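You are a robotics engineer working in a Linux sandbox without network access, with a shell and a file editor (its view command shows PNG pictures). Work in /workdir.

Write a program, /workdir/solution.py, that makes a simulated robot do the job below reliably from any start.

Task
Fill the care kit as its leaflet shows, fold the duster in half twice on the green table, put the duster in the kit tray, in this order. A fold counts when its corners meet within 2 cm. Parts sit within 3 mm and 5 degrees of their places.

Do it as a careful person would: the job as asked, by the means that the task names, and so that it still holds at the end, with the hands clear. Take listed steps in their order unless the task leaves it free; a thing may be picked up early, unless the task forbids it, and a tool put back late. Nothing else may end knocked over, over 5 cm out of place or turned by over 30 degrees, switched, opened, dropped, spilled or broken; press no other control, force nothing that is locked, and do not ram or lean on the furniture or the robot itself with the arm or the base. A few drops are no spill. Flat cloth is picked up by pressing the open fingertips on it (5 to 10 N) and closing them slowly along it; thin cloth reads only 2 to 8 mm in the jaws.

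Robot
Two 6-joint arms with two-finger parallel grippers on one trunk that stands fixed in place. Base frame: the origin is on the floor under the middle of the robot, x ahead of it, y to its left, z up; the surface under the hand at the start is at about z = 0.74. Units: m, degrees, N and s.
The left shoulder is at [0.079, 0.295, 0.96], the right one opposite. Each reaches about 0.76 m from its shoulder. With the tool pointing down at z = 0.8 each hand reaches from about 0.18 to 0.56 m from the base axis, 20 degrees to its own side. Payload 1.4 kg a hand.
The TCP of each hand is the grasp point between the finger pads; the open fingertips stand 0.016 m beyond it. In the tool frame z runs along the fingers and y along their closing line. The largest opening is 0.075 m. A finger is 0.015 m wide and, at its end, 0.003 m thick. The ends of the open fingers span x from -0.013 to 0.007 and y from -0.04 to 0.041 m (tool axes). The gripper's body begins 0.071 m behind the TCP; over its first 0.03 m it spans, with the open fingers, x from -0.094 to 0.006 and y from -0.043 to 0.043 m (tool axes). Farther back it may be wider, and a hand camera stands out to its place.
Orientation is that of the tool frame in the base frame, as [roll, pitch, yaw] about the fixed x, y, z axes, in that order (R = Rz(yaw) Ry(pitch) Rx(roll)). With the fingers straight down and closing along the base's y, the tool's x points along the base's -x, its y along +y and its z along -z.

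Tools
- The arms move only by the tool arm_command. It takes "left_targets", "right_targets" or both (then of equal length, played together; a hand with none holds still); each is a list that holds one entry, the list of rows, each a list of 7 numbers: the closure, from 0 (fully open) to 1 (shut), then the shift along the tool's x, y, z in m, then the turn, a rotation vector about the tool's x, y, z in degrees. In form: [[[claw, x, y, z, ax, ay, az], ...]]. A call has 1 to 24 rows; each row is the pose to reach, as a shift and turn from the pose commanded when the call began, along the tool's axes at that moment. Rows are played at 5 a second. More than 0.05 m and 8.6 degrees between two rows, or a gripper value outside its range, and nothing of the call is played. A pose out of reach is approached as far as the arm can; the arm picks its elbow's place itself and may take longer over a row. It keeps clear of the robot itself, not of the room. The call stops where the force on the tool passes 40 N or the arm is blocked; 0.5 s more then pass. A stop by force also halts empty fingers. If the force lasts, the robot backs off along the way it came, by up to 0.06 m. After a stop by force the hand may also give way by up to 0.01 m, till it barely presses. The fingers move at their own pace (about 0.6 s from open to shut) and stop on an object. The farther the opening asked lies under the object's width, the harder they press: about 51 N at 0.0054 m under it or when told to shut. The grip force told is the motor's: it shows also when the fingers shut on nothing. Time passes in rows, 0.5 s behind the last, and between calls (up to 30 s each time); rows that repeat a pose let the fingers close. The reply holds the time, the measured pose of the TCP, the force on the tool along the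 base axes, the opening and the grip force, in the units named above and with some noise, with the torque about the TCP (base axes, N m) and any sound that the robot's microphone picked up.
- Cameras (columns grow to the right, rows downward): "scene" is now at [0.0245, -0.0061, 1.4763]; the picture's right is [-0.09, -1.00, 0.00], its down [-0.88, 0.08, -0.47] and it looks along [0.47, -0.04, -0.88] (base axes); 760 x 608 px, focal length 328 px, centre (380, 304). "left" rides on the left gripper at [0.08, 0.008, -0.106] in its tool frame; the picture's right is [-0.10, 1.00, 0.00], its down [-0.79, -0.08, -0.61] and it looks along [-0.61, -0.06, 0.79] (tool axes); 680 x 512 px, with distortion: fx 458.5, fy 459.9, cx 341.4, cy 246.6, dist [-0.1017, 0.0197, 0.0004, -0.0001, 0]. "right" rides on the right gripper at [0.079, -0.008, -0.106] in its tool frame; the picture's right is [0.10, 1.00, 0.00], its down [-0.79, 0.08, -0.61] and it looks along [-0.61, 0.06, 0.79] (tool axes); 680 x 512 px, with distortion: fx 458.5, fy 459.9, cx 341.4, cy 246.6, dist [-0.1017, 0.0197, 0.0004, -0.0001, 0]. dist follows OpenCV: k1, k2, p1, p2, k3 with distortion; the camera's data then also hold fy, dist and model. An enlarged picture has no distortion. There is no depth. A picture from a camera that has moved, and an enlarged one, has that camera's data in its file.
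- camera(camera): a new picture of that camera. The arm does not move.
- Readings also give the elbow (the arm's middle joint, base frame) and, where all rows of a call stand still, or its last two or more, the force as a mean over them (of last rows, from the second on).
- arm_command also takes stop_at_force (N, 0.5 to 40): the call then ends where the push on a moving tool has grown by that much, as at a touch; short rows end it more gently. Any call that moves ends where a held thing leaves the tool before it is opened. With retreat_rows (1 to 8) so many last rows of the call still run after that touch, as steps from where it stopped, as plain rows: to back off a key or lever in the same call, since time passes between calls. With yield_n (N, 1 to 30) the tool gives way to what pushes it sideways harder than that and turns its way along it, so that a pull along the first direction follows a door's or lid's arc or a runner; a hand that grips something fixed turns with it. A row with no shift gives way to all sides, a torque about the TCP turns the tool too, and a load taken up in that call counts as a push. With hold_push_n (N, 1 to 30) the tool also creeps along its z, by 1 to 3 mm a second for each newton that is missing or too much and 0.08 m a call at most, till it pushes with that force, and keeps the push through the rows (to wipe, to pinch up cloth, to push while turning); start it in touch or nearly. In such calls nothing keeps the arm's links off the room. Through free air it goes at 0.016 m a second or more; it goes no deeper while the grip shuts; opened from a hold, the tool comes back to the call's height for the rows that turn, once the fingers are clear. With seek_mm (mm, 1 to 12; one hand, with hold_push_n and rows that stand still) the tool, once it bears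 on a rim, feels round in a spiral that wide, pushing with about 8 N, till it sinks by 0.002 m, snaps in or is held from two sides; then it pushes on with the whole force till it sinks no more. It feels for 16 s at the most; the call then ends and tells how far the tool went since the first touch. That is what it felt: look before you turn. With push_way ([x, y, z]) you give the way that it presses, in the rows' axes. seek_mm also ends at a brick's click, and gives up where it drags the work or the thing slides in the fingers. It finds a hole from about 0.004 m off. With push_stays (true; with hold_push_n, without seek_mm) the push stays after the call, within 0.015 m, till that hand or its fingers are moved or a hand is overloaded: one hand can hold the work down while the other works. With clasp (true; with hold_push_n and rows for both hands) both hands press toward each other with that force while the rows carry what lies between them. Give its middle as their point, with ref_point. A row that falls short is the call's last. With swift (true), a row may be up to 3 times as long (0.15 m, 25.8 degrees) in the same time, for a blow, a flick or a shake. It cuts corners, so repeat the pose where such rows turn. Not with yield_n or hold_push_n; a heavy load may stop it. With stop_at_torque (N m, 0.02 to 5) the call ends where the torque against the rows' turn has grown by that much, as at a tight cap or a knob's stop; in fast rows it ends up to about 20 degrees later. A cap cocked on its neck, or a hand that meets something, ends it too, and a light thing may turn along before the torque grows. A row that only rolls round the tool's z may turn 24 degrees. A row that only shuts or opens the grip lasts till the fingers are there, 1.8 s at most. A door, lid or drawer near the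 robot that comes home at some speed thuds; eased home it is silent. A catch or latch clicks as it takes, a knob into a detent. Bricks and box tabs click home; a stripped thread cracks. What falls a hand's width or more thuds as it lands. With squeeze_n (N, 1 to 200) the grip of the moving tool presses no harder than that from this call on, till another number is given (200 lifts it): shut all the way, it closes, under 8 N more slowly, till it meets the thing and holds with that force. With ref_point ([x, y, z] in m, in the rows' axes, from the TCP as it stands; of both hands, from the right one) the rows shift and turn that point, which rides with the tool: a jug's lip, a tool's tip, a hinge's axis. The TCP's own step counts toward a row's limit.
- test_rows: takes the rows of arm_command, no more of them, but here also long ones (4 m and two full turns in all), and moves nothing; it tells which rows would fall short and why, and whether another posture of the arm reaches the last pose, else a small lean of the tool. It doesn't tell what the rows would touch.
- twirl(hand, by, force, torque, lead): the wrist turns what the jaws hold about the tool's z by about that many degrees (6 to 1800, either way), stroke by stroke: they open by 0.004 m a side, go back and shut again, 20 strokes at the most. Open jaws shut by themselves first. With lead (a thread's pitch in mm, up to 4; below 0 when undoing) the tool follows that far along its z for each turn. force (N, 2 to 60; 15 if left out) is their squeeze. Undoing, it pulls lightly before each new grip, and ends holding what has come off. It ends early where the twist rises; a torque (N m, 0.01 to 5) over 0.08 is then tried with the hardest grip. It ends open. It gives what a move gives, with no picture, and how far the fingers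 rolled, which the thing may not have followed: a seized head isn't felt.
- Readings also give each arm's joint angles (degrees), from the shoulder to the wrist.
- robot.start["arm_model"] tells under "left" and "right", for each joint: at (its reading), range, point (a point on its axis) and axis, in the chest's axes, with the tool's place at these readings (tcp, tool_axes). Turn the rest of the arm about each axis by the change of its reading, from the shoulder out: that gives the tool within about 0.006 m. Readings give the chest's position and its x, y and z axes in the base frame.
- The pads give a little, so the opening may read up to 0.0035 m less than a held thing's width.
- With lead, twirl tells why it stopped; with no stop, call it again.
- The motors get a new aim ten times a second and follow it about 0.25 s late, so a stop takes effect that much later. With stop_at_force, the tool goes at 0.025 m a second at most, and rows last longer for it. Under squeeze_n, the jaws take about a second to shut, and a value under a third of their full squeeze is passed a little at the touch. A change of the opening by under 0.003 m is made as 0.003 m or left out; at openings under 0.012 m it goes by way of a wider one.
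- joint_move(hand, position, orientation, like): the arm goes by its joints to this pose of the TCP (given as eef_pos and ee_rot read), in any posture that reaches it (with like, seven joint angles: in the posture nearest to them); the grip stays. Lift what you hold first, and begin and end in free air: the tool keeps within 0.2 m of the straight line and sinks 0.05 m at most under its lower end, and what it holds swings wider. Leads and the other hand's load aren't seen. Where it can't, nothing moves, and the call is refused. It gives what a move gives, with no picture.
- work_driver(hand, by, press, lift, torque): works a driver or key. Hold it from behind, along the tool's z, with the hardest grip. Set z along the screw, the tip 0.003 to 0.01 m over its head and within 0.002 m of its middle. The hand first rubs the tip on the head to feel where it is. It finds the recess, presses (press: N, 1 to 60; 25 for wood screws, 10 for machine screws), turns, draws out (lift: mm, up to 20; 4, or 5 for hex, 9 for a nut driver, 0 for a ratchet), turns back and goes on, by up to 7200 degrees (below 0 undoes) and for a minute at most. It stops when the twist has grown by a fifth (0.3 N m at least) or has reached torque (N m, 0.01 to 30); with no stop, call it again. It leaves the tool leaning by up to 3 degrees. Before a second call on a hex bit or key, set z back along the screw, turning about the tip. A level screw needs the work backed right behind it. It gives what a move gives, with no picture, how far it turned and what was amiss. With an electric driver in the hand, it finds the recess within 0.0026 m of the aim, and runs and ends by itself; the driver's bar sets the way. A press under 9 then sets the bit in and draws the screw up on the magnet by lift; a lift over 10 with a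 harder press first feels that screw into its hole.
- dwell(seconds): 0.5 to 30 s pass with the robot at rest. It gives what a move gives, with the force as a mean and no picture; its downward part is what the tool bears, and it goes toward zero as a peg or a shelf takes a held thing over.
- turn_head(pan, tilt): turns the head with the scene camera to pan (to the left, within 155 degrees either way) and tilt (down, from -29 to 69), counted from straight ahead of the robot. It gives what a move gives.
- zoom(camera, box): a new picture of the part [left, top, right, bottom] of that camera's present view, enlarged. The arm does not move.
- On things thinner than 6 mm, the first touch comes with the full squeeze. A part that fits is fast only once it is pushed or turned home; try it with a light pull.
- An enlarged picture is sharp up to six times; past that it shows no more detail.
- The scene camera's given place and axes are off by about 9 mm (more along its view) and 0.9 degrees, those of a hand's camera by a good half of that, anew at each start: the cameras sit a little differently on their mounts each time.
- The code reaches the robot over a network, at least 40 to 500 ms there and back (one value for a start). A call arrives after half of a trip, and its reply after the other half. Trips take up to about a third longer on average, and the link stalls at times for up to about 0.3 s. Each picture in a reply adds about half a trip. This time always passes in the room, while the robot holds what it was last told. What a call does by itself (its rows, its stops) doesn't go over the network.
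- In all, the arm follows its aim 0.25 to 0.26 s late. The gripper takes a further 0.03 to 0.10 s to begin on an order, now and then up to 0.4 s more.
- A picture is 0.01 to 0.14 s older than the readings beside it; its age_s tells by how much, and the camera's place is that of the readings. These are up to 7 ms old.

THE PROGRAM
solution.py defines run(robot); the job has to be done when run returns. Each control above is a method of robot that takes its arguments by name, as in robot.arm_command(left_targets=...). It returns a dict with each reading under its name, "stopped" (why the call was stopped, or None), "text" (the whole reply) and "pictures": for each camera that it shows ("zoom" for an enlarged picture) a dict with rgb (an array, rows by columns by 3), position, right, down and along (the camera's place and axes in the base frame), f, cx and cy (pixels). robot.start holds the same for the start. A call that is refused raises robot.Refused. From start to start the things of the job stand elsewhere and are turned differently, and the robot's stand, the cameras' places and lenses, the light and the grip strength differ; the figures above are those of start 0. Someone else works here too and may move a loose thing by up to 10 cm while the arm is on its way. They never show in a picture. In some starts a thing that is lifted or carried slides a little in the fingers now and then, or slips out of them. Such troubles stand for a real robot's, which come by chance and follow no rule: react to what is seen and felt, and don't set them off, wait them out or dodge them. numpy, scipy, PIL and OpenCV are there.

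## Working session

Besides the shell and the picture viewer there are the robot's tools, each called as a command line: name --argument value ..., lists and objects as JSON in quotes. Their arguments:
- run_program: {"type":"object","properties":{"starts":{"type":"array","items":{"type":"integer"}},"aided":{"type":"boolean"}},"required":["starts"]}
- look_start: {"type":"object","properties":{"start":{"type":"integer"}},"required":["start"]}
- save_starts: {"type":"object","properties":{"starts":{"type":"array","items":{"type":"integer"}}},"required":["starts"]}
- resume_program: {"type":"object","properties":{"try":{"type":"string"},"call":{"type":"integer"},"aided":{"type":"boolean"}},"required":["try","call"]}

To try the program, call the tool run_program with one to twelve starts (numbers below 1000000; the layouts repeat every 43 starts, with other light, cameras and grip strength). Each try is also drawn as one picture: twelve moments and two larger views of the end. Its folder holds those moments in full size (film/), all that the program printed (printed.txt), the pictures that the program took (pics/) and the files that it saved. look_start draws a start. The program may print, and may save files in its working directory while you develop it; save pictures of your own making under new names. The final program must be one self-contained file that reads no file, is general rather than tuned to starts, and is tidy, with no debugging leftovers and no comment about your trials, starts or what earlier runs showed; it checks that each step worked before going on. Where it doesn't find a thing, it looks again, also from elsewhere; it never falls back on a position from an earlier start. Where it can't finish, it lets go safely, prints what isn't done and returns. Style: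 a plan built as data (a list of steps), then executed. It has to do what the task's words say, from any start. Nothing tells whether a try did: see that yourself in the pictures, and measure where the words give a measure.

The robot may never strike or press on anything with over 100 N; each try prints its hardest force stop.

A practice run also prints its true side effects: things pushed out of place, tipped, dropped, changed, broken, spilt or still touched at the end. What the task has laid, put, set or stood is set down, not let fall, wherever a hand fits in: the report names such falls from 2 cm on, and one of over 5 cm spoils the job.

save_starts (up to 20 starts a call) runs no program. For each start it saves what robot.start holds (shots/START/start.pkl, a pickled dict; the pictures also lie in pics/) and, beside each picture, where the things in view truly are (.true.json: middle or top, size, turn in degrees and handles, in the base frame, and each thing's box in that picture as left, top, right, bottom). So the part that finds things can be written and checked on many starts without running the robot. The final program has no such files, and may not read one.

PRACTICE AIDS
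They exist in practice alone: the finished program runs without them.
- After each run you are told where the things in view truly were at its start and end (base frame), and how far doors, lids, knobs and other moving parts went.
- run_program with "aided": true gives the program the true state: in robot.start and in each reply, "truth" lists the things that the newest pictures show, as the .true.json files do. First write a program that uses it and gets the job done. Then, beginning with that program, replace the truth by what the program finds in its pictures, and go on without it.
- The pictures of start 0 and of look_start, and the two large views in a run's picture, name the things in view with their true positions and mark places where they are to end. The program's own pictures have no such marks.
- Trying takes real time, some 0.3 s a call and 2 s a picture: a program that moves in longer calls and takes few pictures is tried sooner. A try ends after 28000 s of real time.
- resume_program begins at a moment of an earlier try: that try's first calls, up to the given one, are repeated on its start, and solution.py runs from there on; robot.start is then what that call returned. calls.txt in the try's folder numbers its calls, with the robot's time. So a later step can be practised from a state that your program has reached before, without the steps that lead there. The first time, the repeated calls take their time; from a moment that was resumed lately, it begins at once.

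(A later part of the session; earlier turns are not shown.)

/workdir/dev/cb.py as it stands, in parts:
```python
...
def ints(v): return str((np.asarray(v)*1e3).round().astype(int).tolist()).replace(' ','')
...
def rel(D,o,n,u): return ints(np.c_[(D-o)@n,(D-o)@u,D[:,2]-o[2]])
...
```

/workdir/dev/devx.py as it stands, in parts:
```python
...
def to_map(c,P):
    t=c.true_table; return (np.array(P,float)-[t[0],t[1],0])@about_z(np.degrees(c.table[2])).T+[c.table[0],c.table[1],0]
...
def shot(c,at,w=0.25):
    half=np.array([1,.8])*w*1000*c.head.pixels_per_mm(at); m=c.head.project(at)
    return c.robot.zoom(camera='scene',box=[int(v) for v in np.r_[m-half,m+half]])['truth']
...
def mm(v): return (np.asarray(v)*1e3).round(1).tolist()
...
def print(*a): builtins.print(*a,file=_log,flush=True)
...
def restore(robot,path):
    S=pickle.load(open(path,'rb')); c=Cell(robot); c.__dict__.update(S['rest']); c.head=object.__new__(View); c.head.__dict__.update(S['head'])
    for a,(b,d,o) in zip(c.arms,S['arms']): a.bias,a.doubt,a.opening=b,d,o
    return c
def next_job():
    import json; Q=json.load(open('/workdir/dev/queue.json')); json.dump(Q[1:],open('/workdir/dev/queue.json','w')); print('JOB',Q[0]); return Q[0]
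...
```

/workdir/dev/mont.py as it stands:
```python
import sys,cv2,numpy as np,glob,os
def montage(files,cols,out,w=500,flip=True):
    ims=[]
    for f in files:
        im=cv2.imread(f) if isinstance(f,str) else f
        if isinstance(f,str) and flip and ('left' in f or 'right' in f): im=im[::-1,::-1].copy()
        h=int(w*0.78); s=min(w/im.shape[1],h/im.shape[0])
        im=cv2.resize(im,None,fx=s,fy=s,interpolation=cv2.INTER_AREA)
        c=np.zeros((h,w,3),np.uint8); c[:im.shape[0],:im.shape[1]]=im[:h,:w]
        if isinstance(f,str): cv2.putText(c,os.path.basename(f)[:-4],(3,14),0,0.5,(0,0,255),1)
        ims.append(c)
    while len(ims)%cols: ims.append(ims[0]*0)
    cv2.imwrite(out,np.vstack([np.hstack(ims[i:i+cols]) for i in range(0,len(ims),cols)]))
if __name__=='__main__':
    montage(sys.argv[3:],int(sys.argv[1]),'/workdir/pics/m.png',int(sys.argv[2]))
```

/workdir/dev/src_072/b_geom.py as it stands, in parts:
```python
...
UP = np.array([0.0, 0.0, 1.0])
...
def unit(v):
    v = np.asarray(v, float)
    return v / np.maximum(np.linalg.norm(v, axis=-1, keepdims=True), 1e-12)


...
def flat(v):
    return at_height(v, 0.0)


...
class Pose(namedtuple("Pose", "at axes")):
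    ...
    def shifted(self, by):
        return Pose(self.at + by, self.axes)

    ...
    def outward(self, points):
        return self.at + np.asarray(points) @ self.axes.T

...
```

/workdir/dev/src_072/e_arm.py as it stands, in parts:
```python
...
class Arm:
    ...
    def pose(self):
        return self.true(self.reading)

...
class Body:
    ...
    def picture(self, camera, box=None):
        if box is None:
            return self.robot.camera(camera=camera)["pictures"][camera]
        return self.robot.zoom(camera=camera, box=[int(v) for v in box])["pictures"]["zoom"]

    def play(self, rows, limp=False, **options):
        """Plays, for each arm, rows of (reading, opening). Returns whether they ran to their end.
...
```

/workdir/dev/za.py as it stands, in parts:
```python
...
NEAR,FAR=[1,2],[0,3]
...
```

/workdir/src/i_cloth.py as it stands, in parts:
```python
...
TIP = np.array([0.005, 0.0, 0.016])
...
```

```bash
cd /workdir && cat src/a_head.py src/e_arm.py && cat dev/ce.py dev/devx.py dev/ka.py rs.sh v.sh
```

```text
"""Fill the care kit as its leaflet shows, fold the duster twice and lay it in the kit tray."""
import re
from collections import namedtuple
from contextlib import suppress
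from types import SimpleNamespace

import cv2
import numpy as np
from scipy import ndimage, stats
from scipy.spatial.transform import Rotation


# ---------------------------------------------------------------- the arms

WIDEST = 0.075
WRIST = np.array([-0.044, 0.0, -0.1663])
UPPER_ARM, FOREARM, WRIST_LINK, SHOULDER_OUT = 0.264, 0.2522, 0.074, 0.02
FINGERTIP = np.array([0.003, 0.0, 0.016])
TIP_CORNERS = np.array([[0.005, -0.0392, 0.016], [0.005, 0.0392, 0.016]])
# A finger's sections from its tip back: z, thickness, and x of its two edges.
FINGER = np.array([[0.016, 0.0035, -0.004, 0.006], [0.011, 0.0045, -0.011, 0.006],
                   [-0.010, 0.0085, -0.030, 0.006], [-0.054, 0.025, -0.074, 0.006], [-0.071, 0.027, -0.094, 0.006]])

# What the readings leave out, and how large each part of it may be.
JOINTS, SAG, BASE_SHIFT, BASE_TURN, LINKS, MOUNT = (slice(a, b) for a, b in
                                                    ((0, 6), (6, 9), (9, 12), (12, 15), (15, 18), (18, 24)))
BIAS_SPREAD = np.r_[0.012, 0.025, 0.025, 0.045, 0.035, 0.035, 0.035, 0.06, 0.1,
                    0.014, 0.01, 0.005, 0.007, 0.014, 0.007, [0.002] * 3, [0.004] * 3, [0.007] * 3]
DRIFT = np.diag(np.r_[BIAS_SPREAD[:MOUNT.start] * 0.025, np.zeros(6)] ** 2)
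PLAY = np.diag(np.r_[[0.0006] * 3, [0.002] * 3] ** 2)


def finger_points(opening, side):
    """Points all over one finger, in the tool frame."""
    z = np.r_[np.arange(0.016, -0.02, -0.004), np.arange(-0.02, -0.072, -0.0085)]
    thick, back, front = (np.interp(-z, -FINGER[:, 0], column) for column in FINGER.T[1:])
    return np.vstack([np.c_[back + (front - back) * a, side * (opening / 2 + thick * b), z]
                      for a in np.linspace(0, 1, 6) for b in (0, 1)])


def box_points(low, high, pitch=0.012):
    return np.stack(np.meshgrid(*(np.linspace(a, b, 2 + int((b - a) / pitch)) for a, b in zip(low, high))), -1).reshape(-1, 3)


HAND = np.vstack([box_points((-0.094, -0.05, -0.101), (0.006, 0.05, -0.071), 0.015),
                  box_points((0.068, -0.028, -0.137), (0.108, 0.028, -0.097), 0.01),
                  box_points((0.0, -0.02, -0.16), (0.07, 0.02, -0.11), 0.02),
                  box_points((-0.075, -0.035, -0.2), (-0.01, 0.035, -0.1), 0.02)])


class Arm:
    """One arm. Its readings are some degrees off, so it learns their bias from what its camera sees."""

    def __init__(self, name, start):
        self.name, self.side = name, 1 if name == "left" else -1
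        self.base = np.array([0.06, 0.3 * self.side, 0.96])
        self.bias, self.doubt = np.zeros(len(BIAS_SPREAD)), np.diag(BIAS_SPREAD ** 2)
        self.opening = WIDEST
        self.update(start)

    def update(self, reply):
        angles = reply[self.name + "_ee_rot"]
        self.reading = Pose(np.array(reply[self.name + "_eef_pos"], float),
                            Rotation.from_euler("xyz", angles, degrees=True).as_matrix())
        self.width, self.squeeze = reply[self.name + "_gripper_width"], reply[self.name + "_grasp_force"]
        self.force = np.array(reply[self.name + "_ft_force"], float)

    def skeleton(self, reading):
        """Shoulder, elbow, the two wrist joints, and the axis that the arm bends about."""
        wrist = reading.outward(WRIST)
        ahead = unit(flat(wrist - self.base))
        across = np.cross(UP, ahead)
        pitch = wrist - WRIST_LINK * unit(reading.axes[:, 2] - across * (reading.axes[:, 2] @ across))
        shoulder = self.base + SHOULDER_OUT * ahead
        span, line = norm(pitch - shoulder), unit(pitch - shoulder)
        along = (span ** 2 + UPPER_ARM ** 2 - FOREARM ** 2) / (2 * span)
        elbow = shoulder + line * along + np.cross(line, across) * np.sqrt(max(UPPER_ARM ** 2 - along ** 2, 0.0))
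        return shoulder, elbow, pitch, wrist, across

    def true(self, reading, bias=None):
        """Where the tool is when it reads so."""
        bias = self.bias if bias is None else bias
        *chain, across = self.skeleton(reading)
        links = unit(np.diff(chain, axis=0))
        axes = UP, across, across, across, np.cross(across, links[2]), reading.axes[:, 2]
        weight = reading.outward([-0.03, 0.0, -0.11])
        turns = bias[JOINTS].copy()
        turns[1:4] += bias[SAG] * ((weight - chain[:3]) @ np.cross(across, UP))
        pose = reading.shifted(bias[LINKS] @ links)
        for point, axis, turn in reversed(list(zip([self.base, *chain, chain[3]], axes, turns))):
            pose = pose.turned_about(point, turned(axis * turn))
        return pose.turned_about(self.base, turned(bias[BASE_TURN])).shifted(bias[BASE_SHIFT])

    def aim(self, pose):
        """What the tool has to read to be at a pose."""
        reading = pose
        for _ in range(3):
            got = self.true(reading)
            reading = Pose(reading.at + pose.at - got.at, pose.axes @ got.axes.T @ reading.axes)
        return reading

    @property
    def pose(self):
        return self.true(self.reading)

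    def leeway(self, pose):
        """How far a pose is inside the arm's limits, a degree of a joint counting as 2 mm. Below 0 it is outside."""
        reading = self.aim(pose)
        shoulder, elbow, pitch, wrist, across = self.skeleton(reading)
        link, forearm, span = unit(wrist - pitch), unit(pitch - elbow), norm(pitch - shoulder)
        bend = np.degrees(np.arctan2(np.cross(forearm, link) @ across, forearm @ link))
        roll = np.degrees(np.arccos(np.clip(reading.axes[:, 0] @ np.cross(across, link), -1, 1)))
        return min(UPPER_ARM + FOREARM - span, span - 0.13, norm(flat(wrist - self.base)) - 0.09,
                   0.002 * (88 - abs(bend - 13.8)), 0.002 * (118 - roll))

    def reaches(self, pose, spare=0.01):
        return self.leeway(pose) > spare

    def drawn_in(self, pose):
        """The pose, moved toward the arm's base as far as its reach requires."""
        inward = unit(flat(self.base - pose.at))
        nearer = (pose.shifted(inward * way) for way in np.arange(0, 0.2, 0.004))
        return next((p for p in nearer if self.reaches(p)), pose)

    def heading_to(self, point):
        return bearing(point - self.base)

    def camera(self, view, bias):
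        """Where the camera was that took a picture at the present reading."""
        tool = self.true(self.reading, bias)
        axes = tool.axes @ turned(bias[MOUNT][3:]) @ self.reading.axes.T @ view.axes
        return Pose(tool.outward(self.reading.inward(view.eye) + bias[MOUNT][:3]), axes)

    def free_of_hand(self, view):
        """1 where the picture shows the room, 0 where it may show the hand itself."""
        free, pose = np.ones(view.size[::-1], np.float32), self.pose
        shapes = [finger_points(self.width, side) for side in (-1, 1)]
        for shape in shapes + [box_points((-0.09, -0.068, -0.085), (0.008, 0.068, -0.062))]:
            free = masked(view, free, pose.outward(shape), 3 * view.pixels_per_mm(pose.at))
        return free

    def learn_tips(self, view, pixels):
        """Takes in where the corners of the open fingertips appear in a picture."""
        def residuals(bias):
            corners = self.true(self.reading, bias).outward(TIP_CORNERS)
            return (view.placed(*self.camera(view, bias)).project(corners) - pixels).ravel()

        for scale in (40.0, 8.0):
            bias = solve(residuals, self.bias, self.bias, self.doubt, scale, 8)[0]
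        self.bias, self.doubt = solve(residuals, bias, self.bias, self.doubt, 1.5)

    def learn(self, view, fit):
        """Takes in a picture of known things. Returns it in its true place, and the tool's pose by it, or None.

        `fit` gets the picture where it should be and the covariance of that; it returns a nudge and its covariance.
        """
        expected = self.camera(view, self.bias)
        self.doubt = self.doubt + DRIFT
        tool = self.pose #D
        slope = slopes(lambda bias: expected.gap(self.camera(view, bias)), self.bias, np.eye(len(self.bias)) * 0.01) / 0.01
        prior = slope @ self.doubt @ slope.T + PLAY
        found = fit(view.placed(*expected), prior)
        if found is None or found[0] @ np.linalg.solve(prior, found[0]) > 100:
            print('   learn', self.name, 'FAILED', found is not None and mm(found[0])) #D
            return view.placed(*expected), None
        gain = self.doubt @ slope.T @ np.linalg.inv(prior)
        self.bias = self.bias + gain @ found[0]
        self.doubt = self.doubt - gain @ (prior - found[1]) @ gain.T
        seen, expected = view.placed(*expected).nudged(found[0]), self.camera(view, self.bias)
        print('   learn', self.name, mm(self.pose.at - tool.at), mm(Pose(seen.eye, seen.axes).carrying(expected.own(self.pose)).at - self.pose.at)) #D
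        return seen, Pose(seen.eye, seen.axes).carrying(expected.own(self.pose))


# ---------------------------------------------------------------- moving and looking

ROWS_A_CALL = 24
TRAVEL_Z = 0.88


def row_count(start, end, step, degrees):
    gap = start.gap(end)
    return int(max(norm(gap[:3]) / step, np.degrees(norm(gap[3:])) / degrees)) + 1


class Trouble(Exception):
    """Something that the job needs has not worked."""


class Body:
    """The robot's controls, in true poses."""

    def __init__(self, robot):
        self.robot = robot
        self.left, self.right = self.arms = Arm("left", robot.start), Arm("right", robot.start)
        self.stopped = None

    def call(self, control, **arguments):
        reply = getattr(self.robot, control)(**arguments)
        for arm in self.arms:
            arm.update(reply)
        self.stopped = reply["stopped"]
        return reply["text"]

    def picture(self, camera, box=None):
        if box is None:
            return self.robot.camera(camera=camera)["pictures"][camera]
        return self.robot.zoom(camera=camera, box=[int(v) for v in box])["pictures"]["zoom"]

    def play(self, rows, limp=False, **options):
        """Plays, for each arm, rows of (reading, opening). Returns whether they ran to their end.

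        A limp load may seem to leave the jaws while it shifts in them; then the rows go on.
        """
        while any(rows.values()):
            limits = (0.1, 18) if options.get("swift") else (0.045, 8)
            lead_in = max(row_count(arm.reading, steps[0][0], *limits) for arm, steps in rows.items())
            targets = {}
            for arm, steps in rows.items():
                steps[:1] = [(arm.reading.toward(steps[0][0], (i + 1) / lead_in), steps[0][1]) for i in range(lead_in)]
                gaps = [(arm.reading.gap(reading), opening) for reading, opening in steps[:ROWS_A_CALL]]
                targets[arm.name + "_targets"] = [[[float(1 - opening / WIDEST), *gap[:3].tolist(), *np.degrees(gap[3:]).tolist()]
                                                   for gap, opening in gaps]]
            last = re.search(r"stopped in row (\d+)", self.call("arm_command", **targets, **options))
            played = max(int(last[1]), 1) if last else ROWS_A_CALL
            for arm, steps in rows.items():
                arm.opening = steps[:played][-1][1]
                del steps[:played]
            if self.stopped and not (limp and "left the tool" in self.stopped):
                return False
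        return True

    def rows_through(self, paths, step, degrees=6.5, before=None):
        """Rows that take each arm through its poses in straight lines, the arms in step with each other."""
        rows = before or {arm: [] for arm in paths}
        for poses in zip(*paths.values()):
            legs = {arm: (rows[arm][-1][0] if rows[arm] else arm.reading, arm.aim(pose)) for arm, pose in zip(paths, poses)}
            count = max(row_count(a, b, step, degrees) for a, b in legs.values())
            for arm, (a, b) in legs.items():
                rows[arm] += [(a.toward(b, (i + 1) / count), arm.opening) for i in range(count)]
        return rows

    def move(self, paths, step=0.03, **options):
        return self.play(self.rows_through(paths, step), **options)

    def settle(self, poses, within=0.001, tries=3):
        """Corrects what the soft joints have left of a move. Small turns are let be, as they would unsettle the place."""
        for _ in range(tries):
            off = {}
            for arm, pose in poses.items():
                gap = arm.pose.gap(pose)
                if norm(gap[3:]) > 0.02:
                    off[arm] = [pose]
                elif norm(gap[:3]) > within:
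                    off[arm] = [arm.pose._replace(at=pose.at)]
            if not off or not self.move(off, step=0.01):
                return

    def grip(self, arms, opening, rows=1, **options):
        steps = {arm: [(arm.reading, w) for w in np.linspace(arm.opening, opening, rows + 1)[1:]] for arm in arms}
        return self.play(steps, **options)

    def travel(self, arm, pose, height=TRAVEL_Z):
        """Goes up, over everything on the table, and down to a pose. The wrist never rolls round by its back."""
        start, end = arm.pose.raised_to(height), pose.raised_to(height)
        ring = min(0.25, *(norm(flat(p.at - arm.base)) for p in (start, end)))
        swings = [arm.heading_to(p.at) for p in (start, end)]
        rolls = [(bearing(np.cross(p.axes[:, 1], UP)) - swing + 180) % 360 - 180 for p, swing in zip((start, end), swings)]
        upright = [Pose(p.at, about_z(-swing - roll) @ p.axes) for p, swing, roll in zip((start, end), swings, rolls)]
        path = []
        for share in np.linspace(0, 1, 5):
            at, axes = upright[0].toward(upright[1], share)
            at = at + unit(flat(at - arm.base)) * max(0.0, ring - norm(flat(at - arm.base)))
            path.append(arm.drawn_in(Pose(at, about_z(arm.heading_to(at) + np.interp(share, (0, 1), rolls)) @ axes)))
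        rows = self.rows_through({arm: path[:1] * 2}, 0.04)
        rows = self.rows_through({arm: path[1:] + path[-1:]}, 0.08, 15, rows)
        if not self.play(self.rows_through({arm: [pose]}, 0.03, before=rows), swift=True):
            raise Trouble(f"the {arm.name} arm was stopped on its way: {self.stopped}")

    def park(self, arm):
        """Takes an arm aside, out of the head's view of the table."""
        pose = Pose(arm.base + (0.07, 0.26 * arm.side, 0.02), attitude(75 * arm.side, 0))
        if norm(arm.pose.at - pose.at) > 0.05:
            self.travel(arm, pose)


def leaning(arm, tool_point, at, turn=0.0, least=0, most=56):
    """The least leaning pose within reach that brings a point of the tool to a place, or None."""
    for lean in range(least, most + 1, 2):
        pose = placing(tool_point, at, attitude(arm.heading_to(at) + turn, lean))
        if arm.reaches(pose):
            return pose
    return None

def experiment(robot):
    import glob
    J=next_job(); c=restore(robot,glob.glob(f"/workdir/dev/cal/{J['s']}_*.pkl")[0]); w0=.048
    for a in c.arms: a.opening=w0
    across=unit(flat(c.left.pose.outward(TIP)-c.right.pose.outward(TIP))); along=np.cross(across,UP); mid=(c.left.pose.outward(TIP)+c.right.pose.outward(TIP))/2
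    def say(t): print(t,mm([a.width for a in c.arms]),[(mm(a.pose.outward(TIP)-mid),a.force.round().tolist(),round(a.pose.axes[2,1]*48,1)) for a in c.arms])
    def look():
        c.picture('left',(220,170,460,350)); D=to_map(c,[t for t in shot(c,mid+along*.14,.25) if t['name']=='duster'][0]['own_corners'])
        print('near',rel(D[NEAR],c.left.pose.outward(TIP),along,across),'far',rel(D[FAR],mid,along,across))
    say('start')
    for i in range(5):
        c.play({a:[(a.reading.shifted(-UP*.003),w0)]*2 for a in c.arms}); say(f'depth {3*i+3}')
    look()
    ws=np.linspace(w0,0,14)[1:]
    for part in (ws[:5],ws[5:9],np.r_[ws[9:],0,0]):
        w1=c.left.opening
        c.play({a:[(a.reading.shifted(along*.3*(w1-w)),w) for w in part] for a in c.arms},limp=True); say('close')
    look()

import pickle, time
np.set_printoptions(precision=3,suppress=True,linewidth=170)
LAY={0: [0.423, 0.032, 0.535, -0.02], 1: [0.499, -0.004, 0.585, -0.07], 2: [0.413, 0.119, 0.535, 0.08], 3: [0.499, 0.02, 0.585, -0.02], 4: [0.439, 0.134, 0.535, 0.08], 5: [0.474, 0.029, 0.585, -0.02], 6: [0.479, 0.073, 0.585, 0.03], 7: [0.445, -0.034, 0.535, -0.07], 8: [0.434, 0.024, 0.535, -0.02], 9: [0.51, 0.149, 0.585, 0.08], 10: [0.489, 0.084, 0.585, 0.03], 11: [0.488, -0.079, 0.585, -0.12], 12: [0.475, -0.006, 0.585, -0.07], 13: [0.467, 0.133, 0.585, 0.08], 14: [0.537, 0.109, 0.635, 0.03], 15: [0.488, 0.064, 0.585, 0.03], 16: [0.4, 0.08, 0.485, 0.03], 17: [0.524, 0.063, 0.635, 0.03], 18: [0.504, 0.03, 0.585, -0.02], 19: [0.426, -0.011, 0.535, -0.07], 20: [0.42, 0.011, 0.535, -0.02], 21: [0.408, 0.133, 0.535, 0.08], 22: [0.378, 0.077, 0.485, 0.03], 23: [0.506, -0.032, 0.585, -0.07], 24: [0.457, 0.019, 0.585, -0.02], 25: [0.465, 0.018, 0.585, -0.02], 26: [0.427, -0.013, 0.535, -0.07], 27: [0.459, -0.087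, 0.585, -0.12], 28: [0.435, 0.049, 0.535, -0.02], 29: [0.549, 0.019, 0.635, -0.02], 30: [0.452, 0.068, 0.535, 0.03], 31: [0.47, -0.03, 0.585, -0.07], 32: [0.539, 0.084, 0.635, 0.03], 33: [0.536, -0.031, 0.635, -0.07], 34: [0.5, 0.069, 0.585, 0.03], 35: [0.533, 0.014, 0.635, -0.02], 36: [0.497, 0.062, 0.585, 0.03], 37: [0.484, 0.116, 0.585, 0.03], 38: [0.487, 0.066, 0.585, 0.03], 39: [0.503, 0.123, 0.585, 0.08], 40: [0.422, -0.031, 0.535, -0.07], 41: [0.469, 0.074, 0.585, 0.03], 42: [0.528, 0.115, 0.635, 0.08]}
def layout(robot):
    T=robot.start['truth']; k=[t for t in T if t['name']=='duster'][0]['centre'][:2]+[t for t in T if t['name']=='green table'][0]['top'][:2]
    return min(LAY,key=lambda s:norm(np.subtract(LAY[s],k)))
def to_map(c,P):
    t=c.true_table; return (np.array(P,float)-[t[0],t[1],0])@about_z(np.degrees(c.table[2])).T+[c.table[0],c.table[1],0]
def setup(robot,arms=(0,1)):
    c=Cell(robot); c.true_table=[t for t in robot.start['truth'] if t['name']=='green table'][0]['top']
    c.survey_table(); c.survey_duster()
    for i in arms: c.calibrate(c.arms[i])
    return c
def shot(c,at,w=0.25):
    half=np.array([1,.8])*w*1000*c.head.pixels_per_mm(at); m=c.head.project(at)
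    return c.robot.zoom(camera='scene',box=[int(v) for v in np.r_[m-half,m+half]])['truth']
def cloth(c,tag,at=None,w=.25):
    T=shot(c,c.rim[0].mean(0) if at is None else at,w); t=[t for t in T if t['name']=='duster'][0]; C=to_map(c,t['own_corners'])
    open('tags.txt','a').write(f"{tag.replace(' ','_')} {c.robot.pics}\n")
    print(tag,(C*1e3-[0,0,740]).round().astype(int).tolist(),'top',t['top_z'],'open',t['lies_open']); return C
def mm(v): return (np.asarray(v)*1e3).round(1).tolist()
import builtins, traceback
_log=open('log.txt','w')
def print(*a): builtins.print(*a,file=_log,flush=True)
class Proxy:
    def __init__(s,r): s.r=r; s.start=r.start; s.Refused=r.Refused; s.f=open('replies.txt','w'); s.n=0; s.pics=0
    def __getattr__(s,name):
        def call(**k):
            r=getattr(s.r,name)(**k); s.n+=1; s.pics+=name in('camera','zoom')
            if name in('camera','zoom'): s.truth=r.get('truth',[])
            s.f.write(f"#{s.n} {name} { {a:(len(b[0]) if 'targets' in a else b) for a,b in k.items()} }\n")
            if name not in('camera','zoom'): s.f.write(r['text']+'\n')
            s.f.flush(); return r
        return call
def run(robot):
    t0=time.time()
    try: experiment(Proxy(robot))
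    except Exception: print(traceback.format_exc()[-600:])
    print('real',round(time.time()-t0))
def dump(c,name):
    c.call('dwell',seconds=.5); print('DUMP',name,c.robot.n)
    slim=lambda v:{k:x for k,x in v.__dict__.items() if k not in('rgb','smooth','tones')}
    pickle.dump(dict(arms=[(a.bias,a.doubt,a.opening) for a in c.arms],head=slim(c.head),rest={k:v for k,v in c.__dict__.items() if k not in('robot','left','right','arms','head')}),open(name+'.pkl','wb'))
def restore(robot,path):
    S=pickle.load(open(path,'rb')); c=Cell(robot); c.__dict__.update(S['rest']); c.head=object.__new__(View); c.head.__dict__.update(S['head'])
    for a,(b,d,o) in zip(c.arms,S['arms']): a.bias,a.doubt,a.opening=b,d,o
    return c
def next_job():
    import json; Q=json.load(open('/workdir/dev/queue.json')); json.dump(Q[1:],open('/workdir/dev/queue.json','w')); print('JOB',Q[0]); return Q[0]
def cached(robot,s,run='033',name='fold2'):
    c=restore(robot,f'/workdir/runs/{run}_start{s}/{name}.pkl'); c.left.opening=c.right.opening=WIDEST
    c.park(c.left); c.park(c.right); c.call('turn_head',pan=0,tilt=HEAD_TILT); return c

def truth_of(c,part,at):
    T=[t for t in c.robot.truth if t['name']==part.name.replace('dark ','').replace('light ','')]
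    if not T: return None
    t=min(T,key=lambda t:norm((to_map(c,t['centre'])-at)[:2])); p=to_map(c,t['centre']); p[2]=t['foot_top_z'][0]
    return 'err',mm(at-p),t['tilt']
def ready(robot):
    s=layout(robot); path=f'/workdir/dev/cal/{s}_{sig(robot.start)}.pkl'
    if os.path.exists(path) and not FRESH:
        c=restore(robot,path); c.left.opening=c.right.opening=WIDEST; c.park(c.left); c.park(c.right); c.call('turn_head',pan=0,tilt=HEAD_TILT)
    else:
        c=setup(robot); dump(c,path[:-4])
    c.x0=c.table[0]-.308; return c,s
import os
FRESH=False; WRONG=np.zeros(3)
def tag(c,t): open('tags.txt','a').write(f"{t} {c.robot.pics}\n")
def topple(c,part,turn):
    c.survey_kit(part); arm=c.left
    load=pick_up(c,arm,part,best_grasp(c,arm,c.parts[part],part,opening_for(part,.011),[g for g in upright_grasps(part) if g.tips==max(part.tips)]))
    spot=at_height(c.rim[0].mean(0)+[-.03,0,0],.741); carry(c,arm,load,holding(arm,load,spot))
    p=Pose(spot+UP*.045,attitude(turn,-5)); q=p.carrying(load.held)
    if q.axes[2,2]>.85: p=Pose(p.at,attitude(turn,-25))
    p=p.shifted(UP*(.743-part_points(part,p.carrying(load.held))[:,2].min())); go(c,arm,[p.shifted(UP*.015),p],.01); let_go_of(c,arm,load,.02); print('TOPPLED')
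def experiment(robot):
    global WRONG
    c,s=ready(robot); WRONG=np.array({30:(.003,0,0)}.get(s,(0,0,0)))
    for part in PARTS:
        print('PART',part.name,robot.n,robot.pics); tag(c,part.name.split()[0])
        turn={(0,'dark'):0,(0,'light'):-70,(8,'oil'):-30,(8,'light'):20}.get((s,part.name.split()[0]))
        if turn is not None: topple(c,part,turn)
        seat_part(c,part)

KEEP=[]
def keep(c,a,view,seen):
    KEEP.append(dict(pic=c.robot.pics,arm=a.name,eye=view.eye,axes=view.axes,tool=tuple(seen or a.pose),ok=seen is not None,width=a.width,tray=c.tray,parts={p.name:tuple(v) for p,v in c.parts.items()},load=c.loads.get(a) and (c.loads[a].part.name,tuple(c.loads[a].held))))
    pickle.dump(KEEP,open('keep.pkl','wb'))

def sig(S): return int(S['pictures']['scene']['rgb'][:200].mean())
#!/bin/bash
# rs.sh N : logs and montage of the last N resumes
cd /workdir; date; R=$(ls -d runs/*_start* | tail -$1); for r in $R; do cat $r/log.txt | grep -v '^real'; done
python3 dev/mont.py ${2:-4} ${3:-280} $(for r in $R; do ls $r/pics/*zoom.png | tail -${2:-4}; done)
#!/bin/sh
# v.sh run from-pattern drop-pattern
for d in /workdir/runs/$1_start*; do echo "== ${d##*start}"; sed -n "/$2/,\$p" $d/log.txt | grep -v "^real\|^DUMP${3:+\\|$3}" | cut -c1-200; grep -h "out of reach\|stopped in" $d/replies.txt | grep -v "left the tool" | cut -c1-130 | head -3; done; date
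```

```bash
cd /workdir && sed -n 78,96p runs/087_start9/calls.txt | cut -c1-200; grep -n "^#8[5-9]\|^#9[0-1]" runs/087_start9/replies.txt; cat runs/087_start9/log.txt | cut -c1-220; cat runs/087_start9/tags.txt; cat mk.sh
```

```text
78 125.4 s arm_command
79 126.3 s arm_command
80 127.2 s arm_command
81 128.1 s arm_command
82 129.0 s arm_command
83 129.9 s arm_command
84 130.8 s arm_command
85 131.7 s arm_command
86 132.6 s arm_command
87 133.5 s arm_command
88 137.2 s arm_command
89 137.4 s zoom
90 139.0 s arm_command
91 140.2 s dwell
92 140.4 s camera
93 141.7 s dwell
94 141.9 s camera
95 142.2 s zoom
96 145.4 s arm_command
1512:#85 arm_command {'right_targets': 1}
1534:#86 arm_command {'right_targets': 1}
1556:#87 arm_command {'right_targets': 1}
1578:#88 arm_command {'left_targets': 15, 'right_targets': 15}
1603:#89 zoom {'camera': 'scene', 'box': [228, 254, 394, 387]}
1604:#90 arm_command {'left_targets': 4, 'right_targets': 4}
1627:#91 dwell {'seconds': 0.5}
V {'end': {'opening': 0.048}, 'stack': {'level_to': 0.022}, 'off': 0.06}
   bare 0.0
   bore 18 [[1.0, 0.0, 9.0], [2.0, 1.0, 8.0]]
   pinch [('[2,-1,0]', 1.8, 58, 9), ('[2,3,-1]', 1.6, 58, 7)]
fold1 GAPS [-3,-6] [0,-5] angle -90 sides [320,159,329,155] box 332x165 fill 0.90 at 423,138
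   bare 0.006
turned GAPS [2,-5] [6,0] angle -4 sides [159,314,160,323] box 166x327 fill 0.91 at 499,120
   bare 0.031
   edge left [-1,-2,1] corner [0,-2,0]
   edge right [-3,0,1] corner [0,-2,0]
   bore 11 [[-2.0, 2.0, 9.0], [-2.0, -3.0, 9.0]]
   pinch [('[13,0,0]', 2.6, 58, 7), ('[16,2,-1]', 2.6, 58, 6)]
  pinched far [-17,23] moved [-13,-3]
   left behind left 0.0 [37,-3,23]
   left behind right 0.0 [38,0,20]
  held [[-2,11,-1],[-1,7,2]] far [-17,23]
   far edge points 22
  regrip [1.9, 2.3] held [[-1,10,13],[0,7,12]] beside 14.1 far [[42,17,1],[19,36,1]]
   far edge points 20
  look [[57,14,1],[33,34,1]] seen [[56,12,1]] skew 5.7
  relaid [[5,10,40],[30,8,1],[8,29,1],[5,7,38]] tip [0,0,28] tilt -20
sides [173,163,170,136] box 162x170 fill 0.92 at 429,125
  FOLD2 top 31 S 31.5 [[13,-3,-5],[-9,18,-5],[14,-3,0]]
   bare 0.0
   bore 11 [[1.0, 1.0, 8.0]]
   pinch [('[0,-3,-3]', 2.6, 20, 9)]
  nipped top 42 S 33.8 [[18,12,-6],[-7,30,-6],[19,9,-1]]
   nip 0.92 2.6
   bare 0.0
   bore 12 [[-3.0, -2.0, 8.0]]
   pinch [('[2,2,-3]', 3.1, 58, 7)]
  nipped top 43 S 58.3 [[-8,31,-13],[-33,47,-13],[-6,24,-7]]
   nip 1.0 3.0
   bare 0.0
   bore 12 [[2.0, 1.0, 9.0]]
   pinch [('[0,-3,-3]', 8.9, 50, 6)]
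  nipped top 40 S 52.1 [[-10,27,-7],[-36,37,-7],[-5,19,-1]]
   nip 0.64 7.8
 "solution.py", line 1762, in run
    try: experiment(Proxy(robot))
         ~~~~~~~~~~^^^^^^^^^^^^^^
  File "solution.py", line 1843, in experiment
    whole(c)
    ~~~~~^^^
  File "solution.py", line 1836, in whole
    stow(c); print(shape(c)); T=level_pose(c.tray); state(c,'TRAY',T.outward(COMPARTMENT),.17); P=T.inward(c.rim[0])-COMPARTMENT; print('  in tray',ints(P.min(0)[:2]),ints(P.max(0)[:2]))
    ~~~~^^^
  File "solution.py", line 1715, in stow
    raise Trouble("the fingers did not catch all layers of the duster")
<run_path>.Trouble: the fingers did not catch all layers of the duster

real 745
fold1 8
turned 14
lefthover0 18
righthover0 19
pinched 20
leftlift0 21
rightlift0 22
lifted 23
far 24
regrip 25
far 26
look 27
relaid 28
relaidh 29
FOLD2 32
nipped 38
nip 39
nipped 43
nip 44
nipped 48
nip 49
#!/bin/sh
cd /workdir; cat src/*.py dev/devx.py "$@" > solution.py; python3 -m py_compile solution.py
```

```bash
cd /workdir && cat > dev/ce.py <<'EOF'

def experiment(robot):
    import glob
    J=next_job(); c=restore(robot,glob.glob(f"/workdir/dev/cal/{J['s']}_*.pkl")[0]); w0=J.get('w',.048)
    for a in c.arms: a.opening=w0
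    across=unit(flat(c.left.pose.outward(TIP)-c.right.pose.outward(TIP))); along=np.cross(across,UP); mid=(c.left.pose.outward(TIP)+c.right.pose.outward(TIP))/2
    def say(t): print(t,mm([a.width for a in c.arms]),[(ints(a.pose.outward(TIP)-mid),a.force.round().tolist()) for a in c.arms])
    def look():
        for n in ('left','right'): c.picture(n,(150,130,530,416))
        D=to_map(c,[t for t in shot(c,mid+along*.14,.25) if t['name']=='duster'][0]['own_corners'])
        print('   near',rel(D[NEAR],mid,along,across),'far',rel(D[FAR],mid,along,across))
    say('start'); look()
    ws=np.linspace(w0,0,14)[1:]
    for part in (ws[:3],ws[3:6],ws[6:9],np.r_[ws[9:],0,0]):
        w1=c.left.opening; o=lambda w:min(1,2*(w0-w)/w0)
        c.play({a:[(a.reading.shifted(along*J.get('adv',.3)*(w1-w)+across*a.side*J.get('out',.005)*(o(w)-o(w1))),w) for w in part] for a in c.arms},limp=True); say('close'); look()
EOF
echo '[{"s":9}]' > dev/queue.json; ./mk.sh dev/ka.py dev/cb.py dev/ce.py
```

```text
(no output)
```

resume_program --try "087_start9" --call 87 --aided true

```text
start 9: the program ran to its end; ended at 145 s after 19 calls; force stops 0; side effects: duster is still touched; picture: runs/088_start9/film.png
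truly, at the start (base frame, m): polish tin middle [0.685, 0.394, 0.755], turned -11.0 degrees; oil bottle middle [0.376, 0.381, 0.779], turned -39.0 degrees; buffing brush middle [0.436, 0.351, 0.759], turned -90.0 degrees; filler stick middle [0.611, 0.43, 0.765], turned 170.0 degrees; filler stick middle [0.433, 0.45, 0.765], turned 130.0 degrees; duster middle [0.51, 0.149, 0.74], its own corners [[0.331, 0.304, 0.741], [0.356, -0.019, 0.741], [0.679, 0.001, 0.741], [0.653, 0.323, 0.741]], 100% lying open; green table top [0.585, 0.08, 0.74], turned -90.0 degrees; kit tray top [0.439, -0.186, 0.745], turned -90.0 degrees; kit tray middle [0.48, -0.186, 0.753], turned -90.0 degrees
truly, at the end (base frame, m): polish tin middle [0.685, 0.394, 0.755], turned -11.0 degrees; oil bottle middle [0.376, 0.381, 0.779], turned -39.0 degrees; buffing brush middle [0.436, 0.351, 0.759], turned -90.0 degrees; filler stick middle [0.611, 0.43, 0.765], turned 170.0 degrees; filler stick middle [0.433, 0.45, 0.765], turned 130.0 degrees; duster middle [0.485, 0.109, 0.742], its own corners [[0.36, 0.195, 0.74], [0.644, 0.17, 0.741], [0.648, 0.171, 0.742], [0.36, 0.19, 0.744]], 49% lying open; kit tray middle [0.48, -0.186, 0.753], turned -90.0 degrees; care kit leaflet middle [0.783, -0.083, 0.873], turned -89.0 degrees
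```

```bash
cd /workdir; r=$(ls -d runs/*_start* | tail -1); cat $r/log.txt; python3 dev/mont.py 3 400 $(ls $r/pics/*zoom.png | tail -15)
```

```text
JOB {'s': 9}
start [47.6, 47.9] [('[2,62,1]', [-2.0, 1.0, 9.0]), ('[-2,-62,-1]', [-3.0, -3.0, 8.0])]
   near [[-18,78,2],[-16,73,3]] far [[299,65,2],[305,65,3]]
close [35.3, 34.7] [('[7,63,1]', [0.0, 0.0, 9.0]), ('[3,-60,0]', [-3.0, -3.0, 2.0])]
   near [[-13,77,2],[-12,72,3]] far [[298,64,2],[304,64,3]]
close [25.2, 25.4] [('[10,63,1]', [-3.0, -1.0, 7.0]), ('[7,-60,0]', [-3.0, -2.0, 5.0])]
   near [[-3,77,2],[-3,72,5]] far [[297,63,2],[302,63,3]]
close [14.0, 13.8] [('[13,63,1]', [-2.0, -0.0, 6.0]), ('[10,-61,0]', [-1.0, -0.0, 4.0])]
   near [[5,75,1],[5,70,5]] far [[295,63,2],[300,63,3]]
close [3.1, 8.8] [('[14,63,2]', [-4.0, 0.0, 7.0]), ('[12,-60,0]', [-4.0, -1.0, 6.0])]
   near [[10,74,1],[10,69,5]] far [[295,63,2],[299,64,3]]
real 39
```

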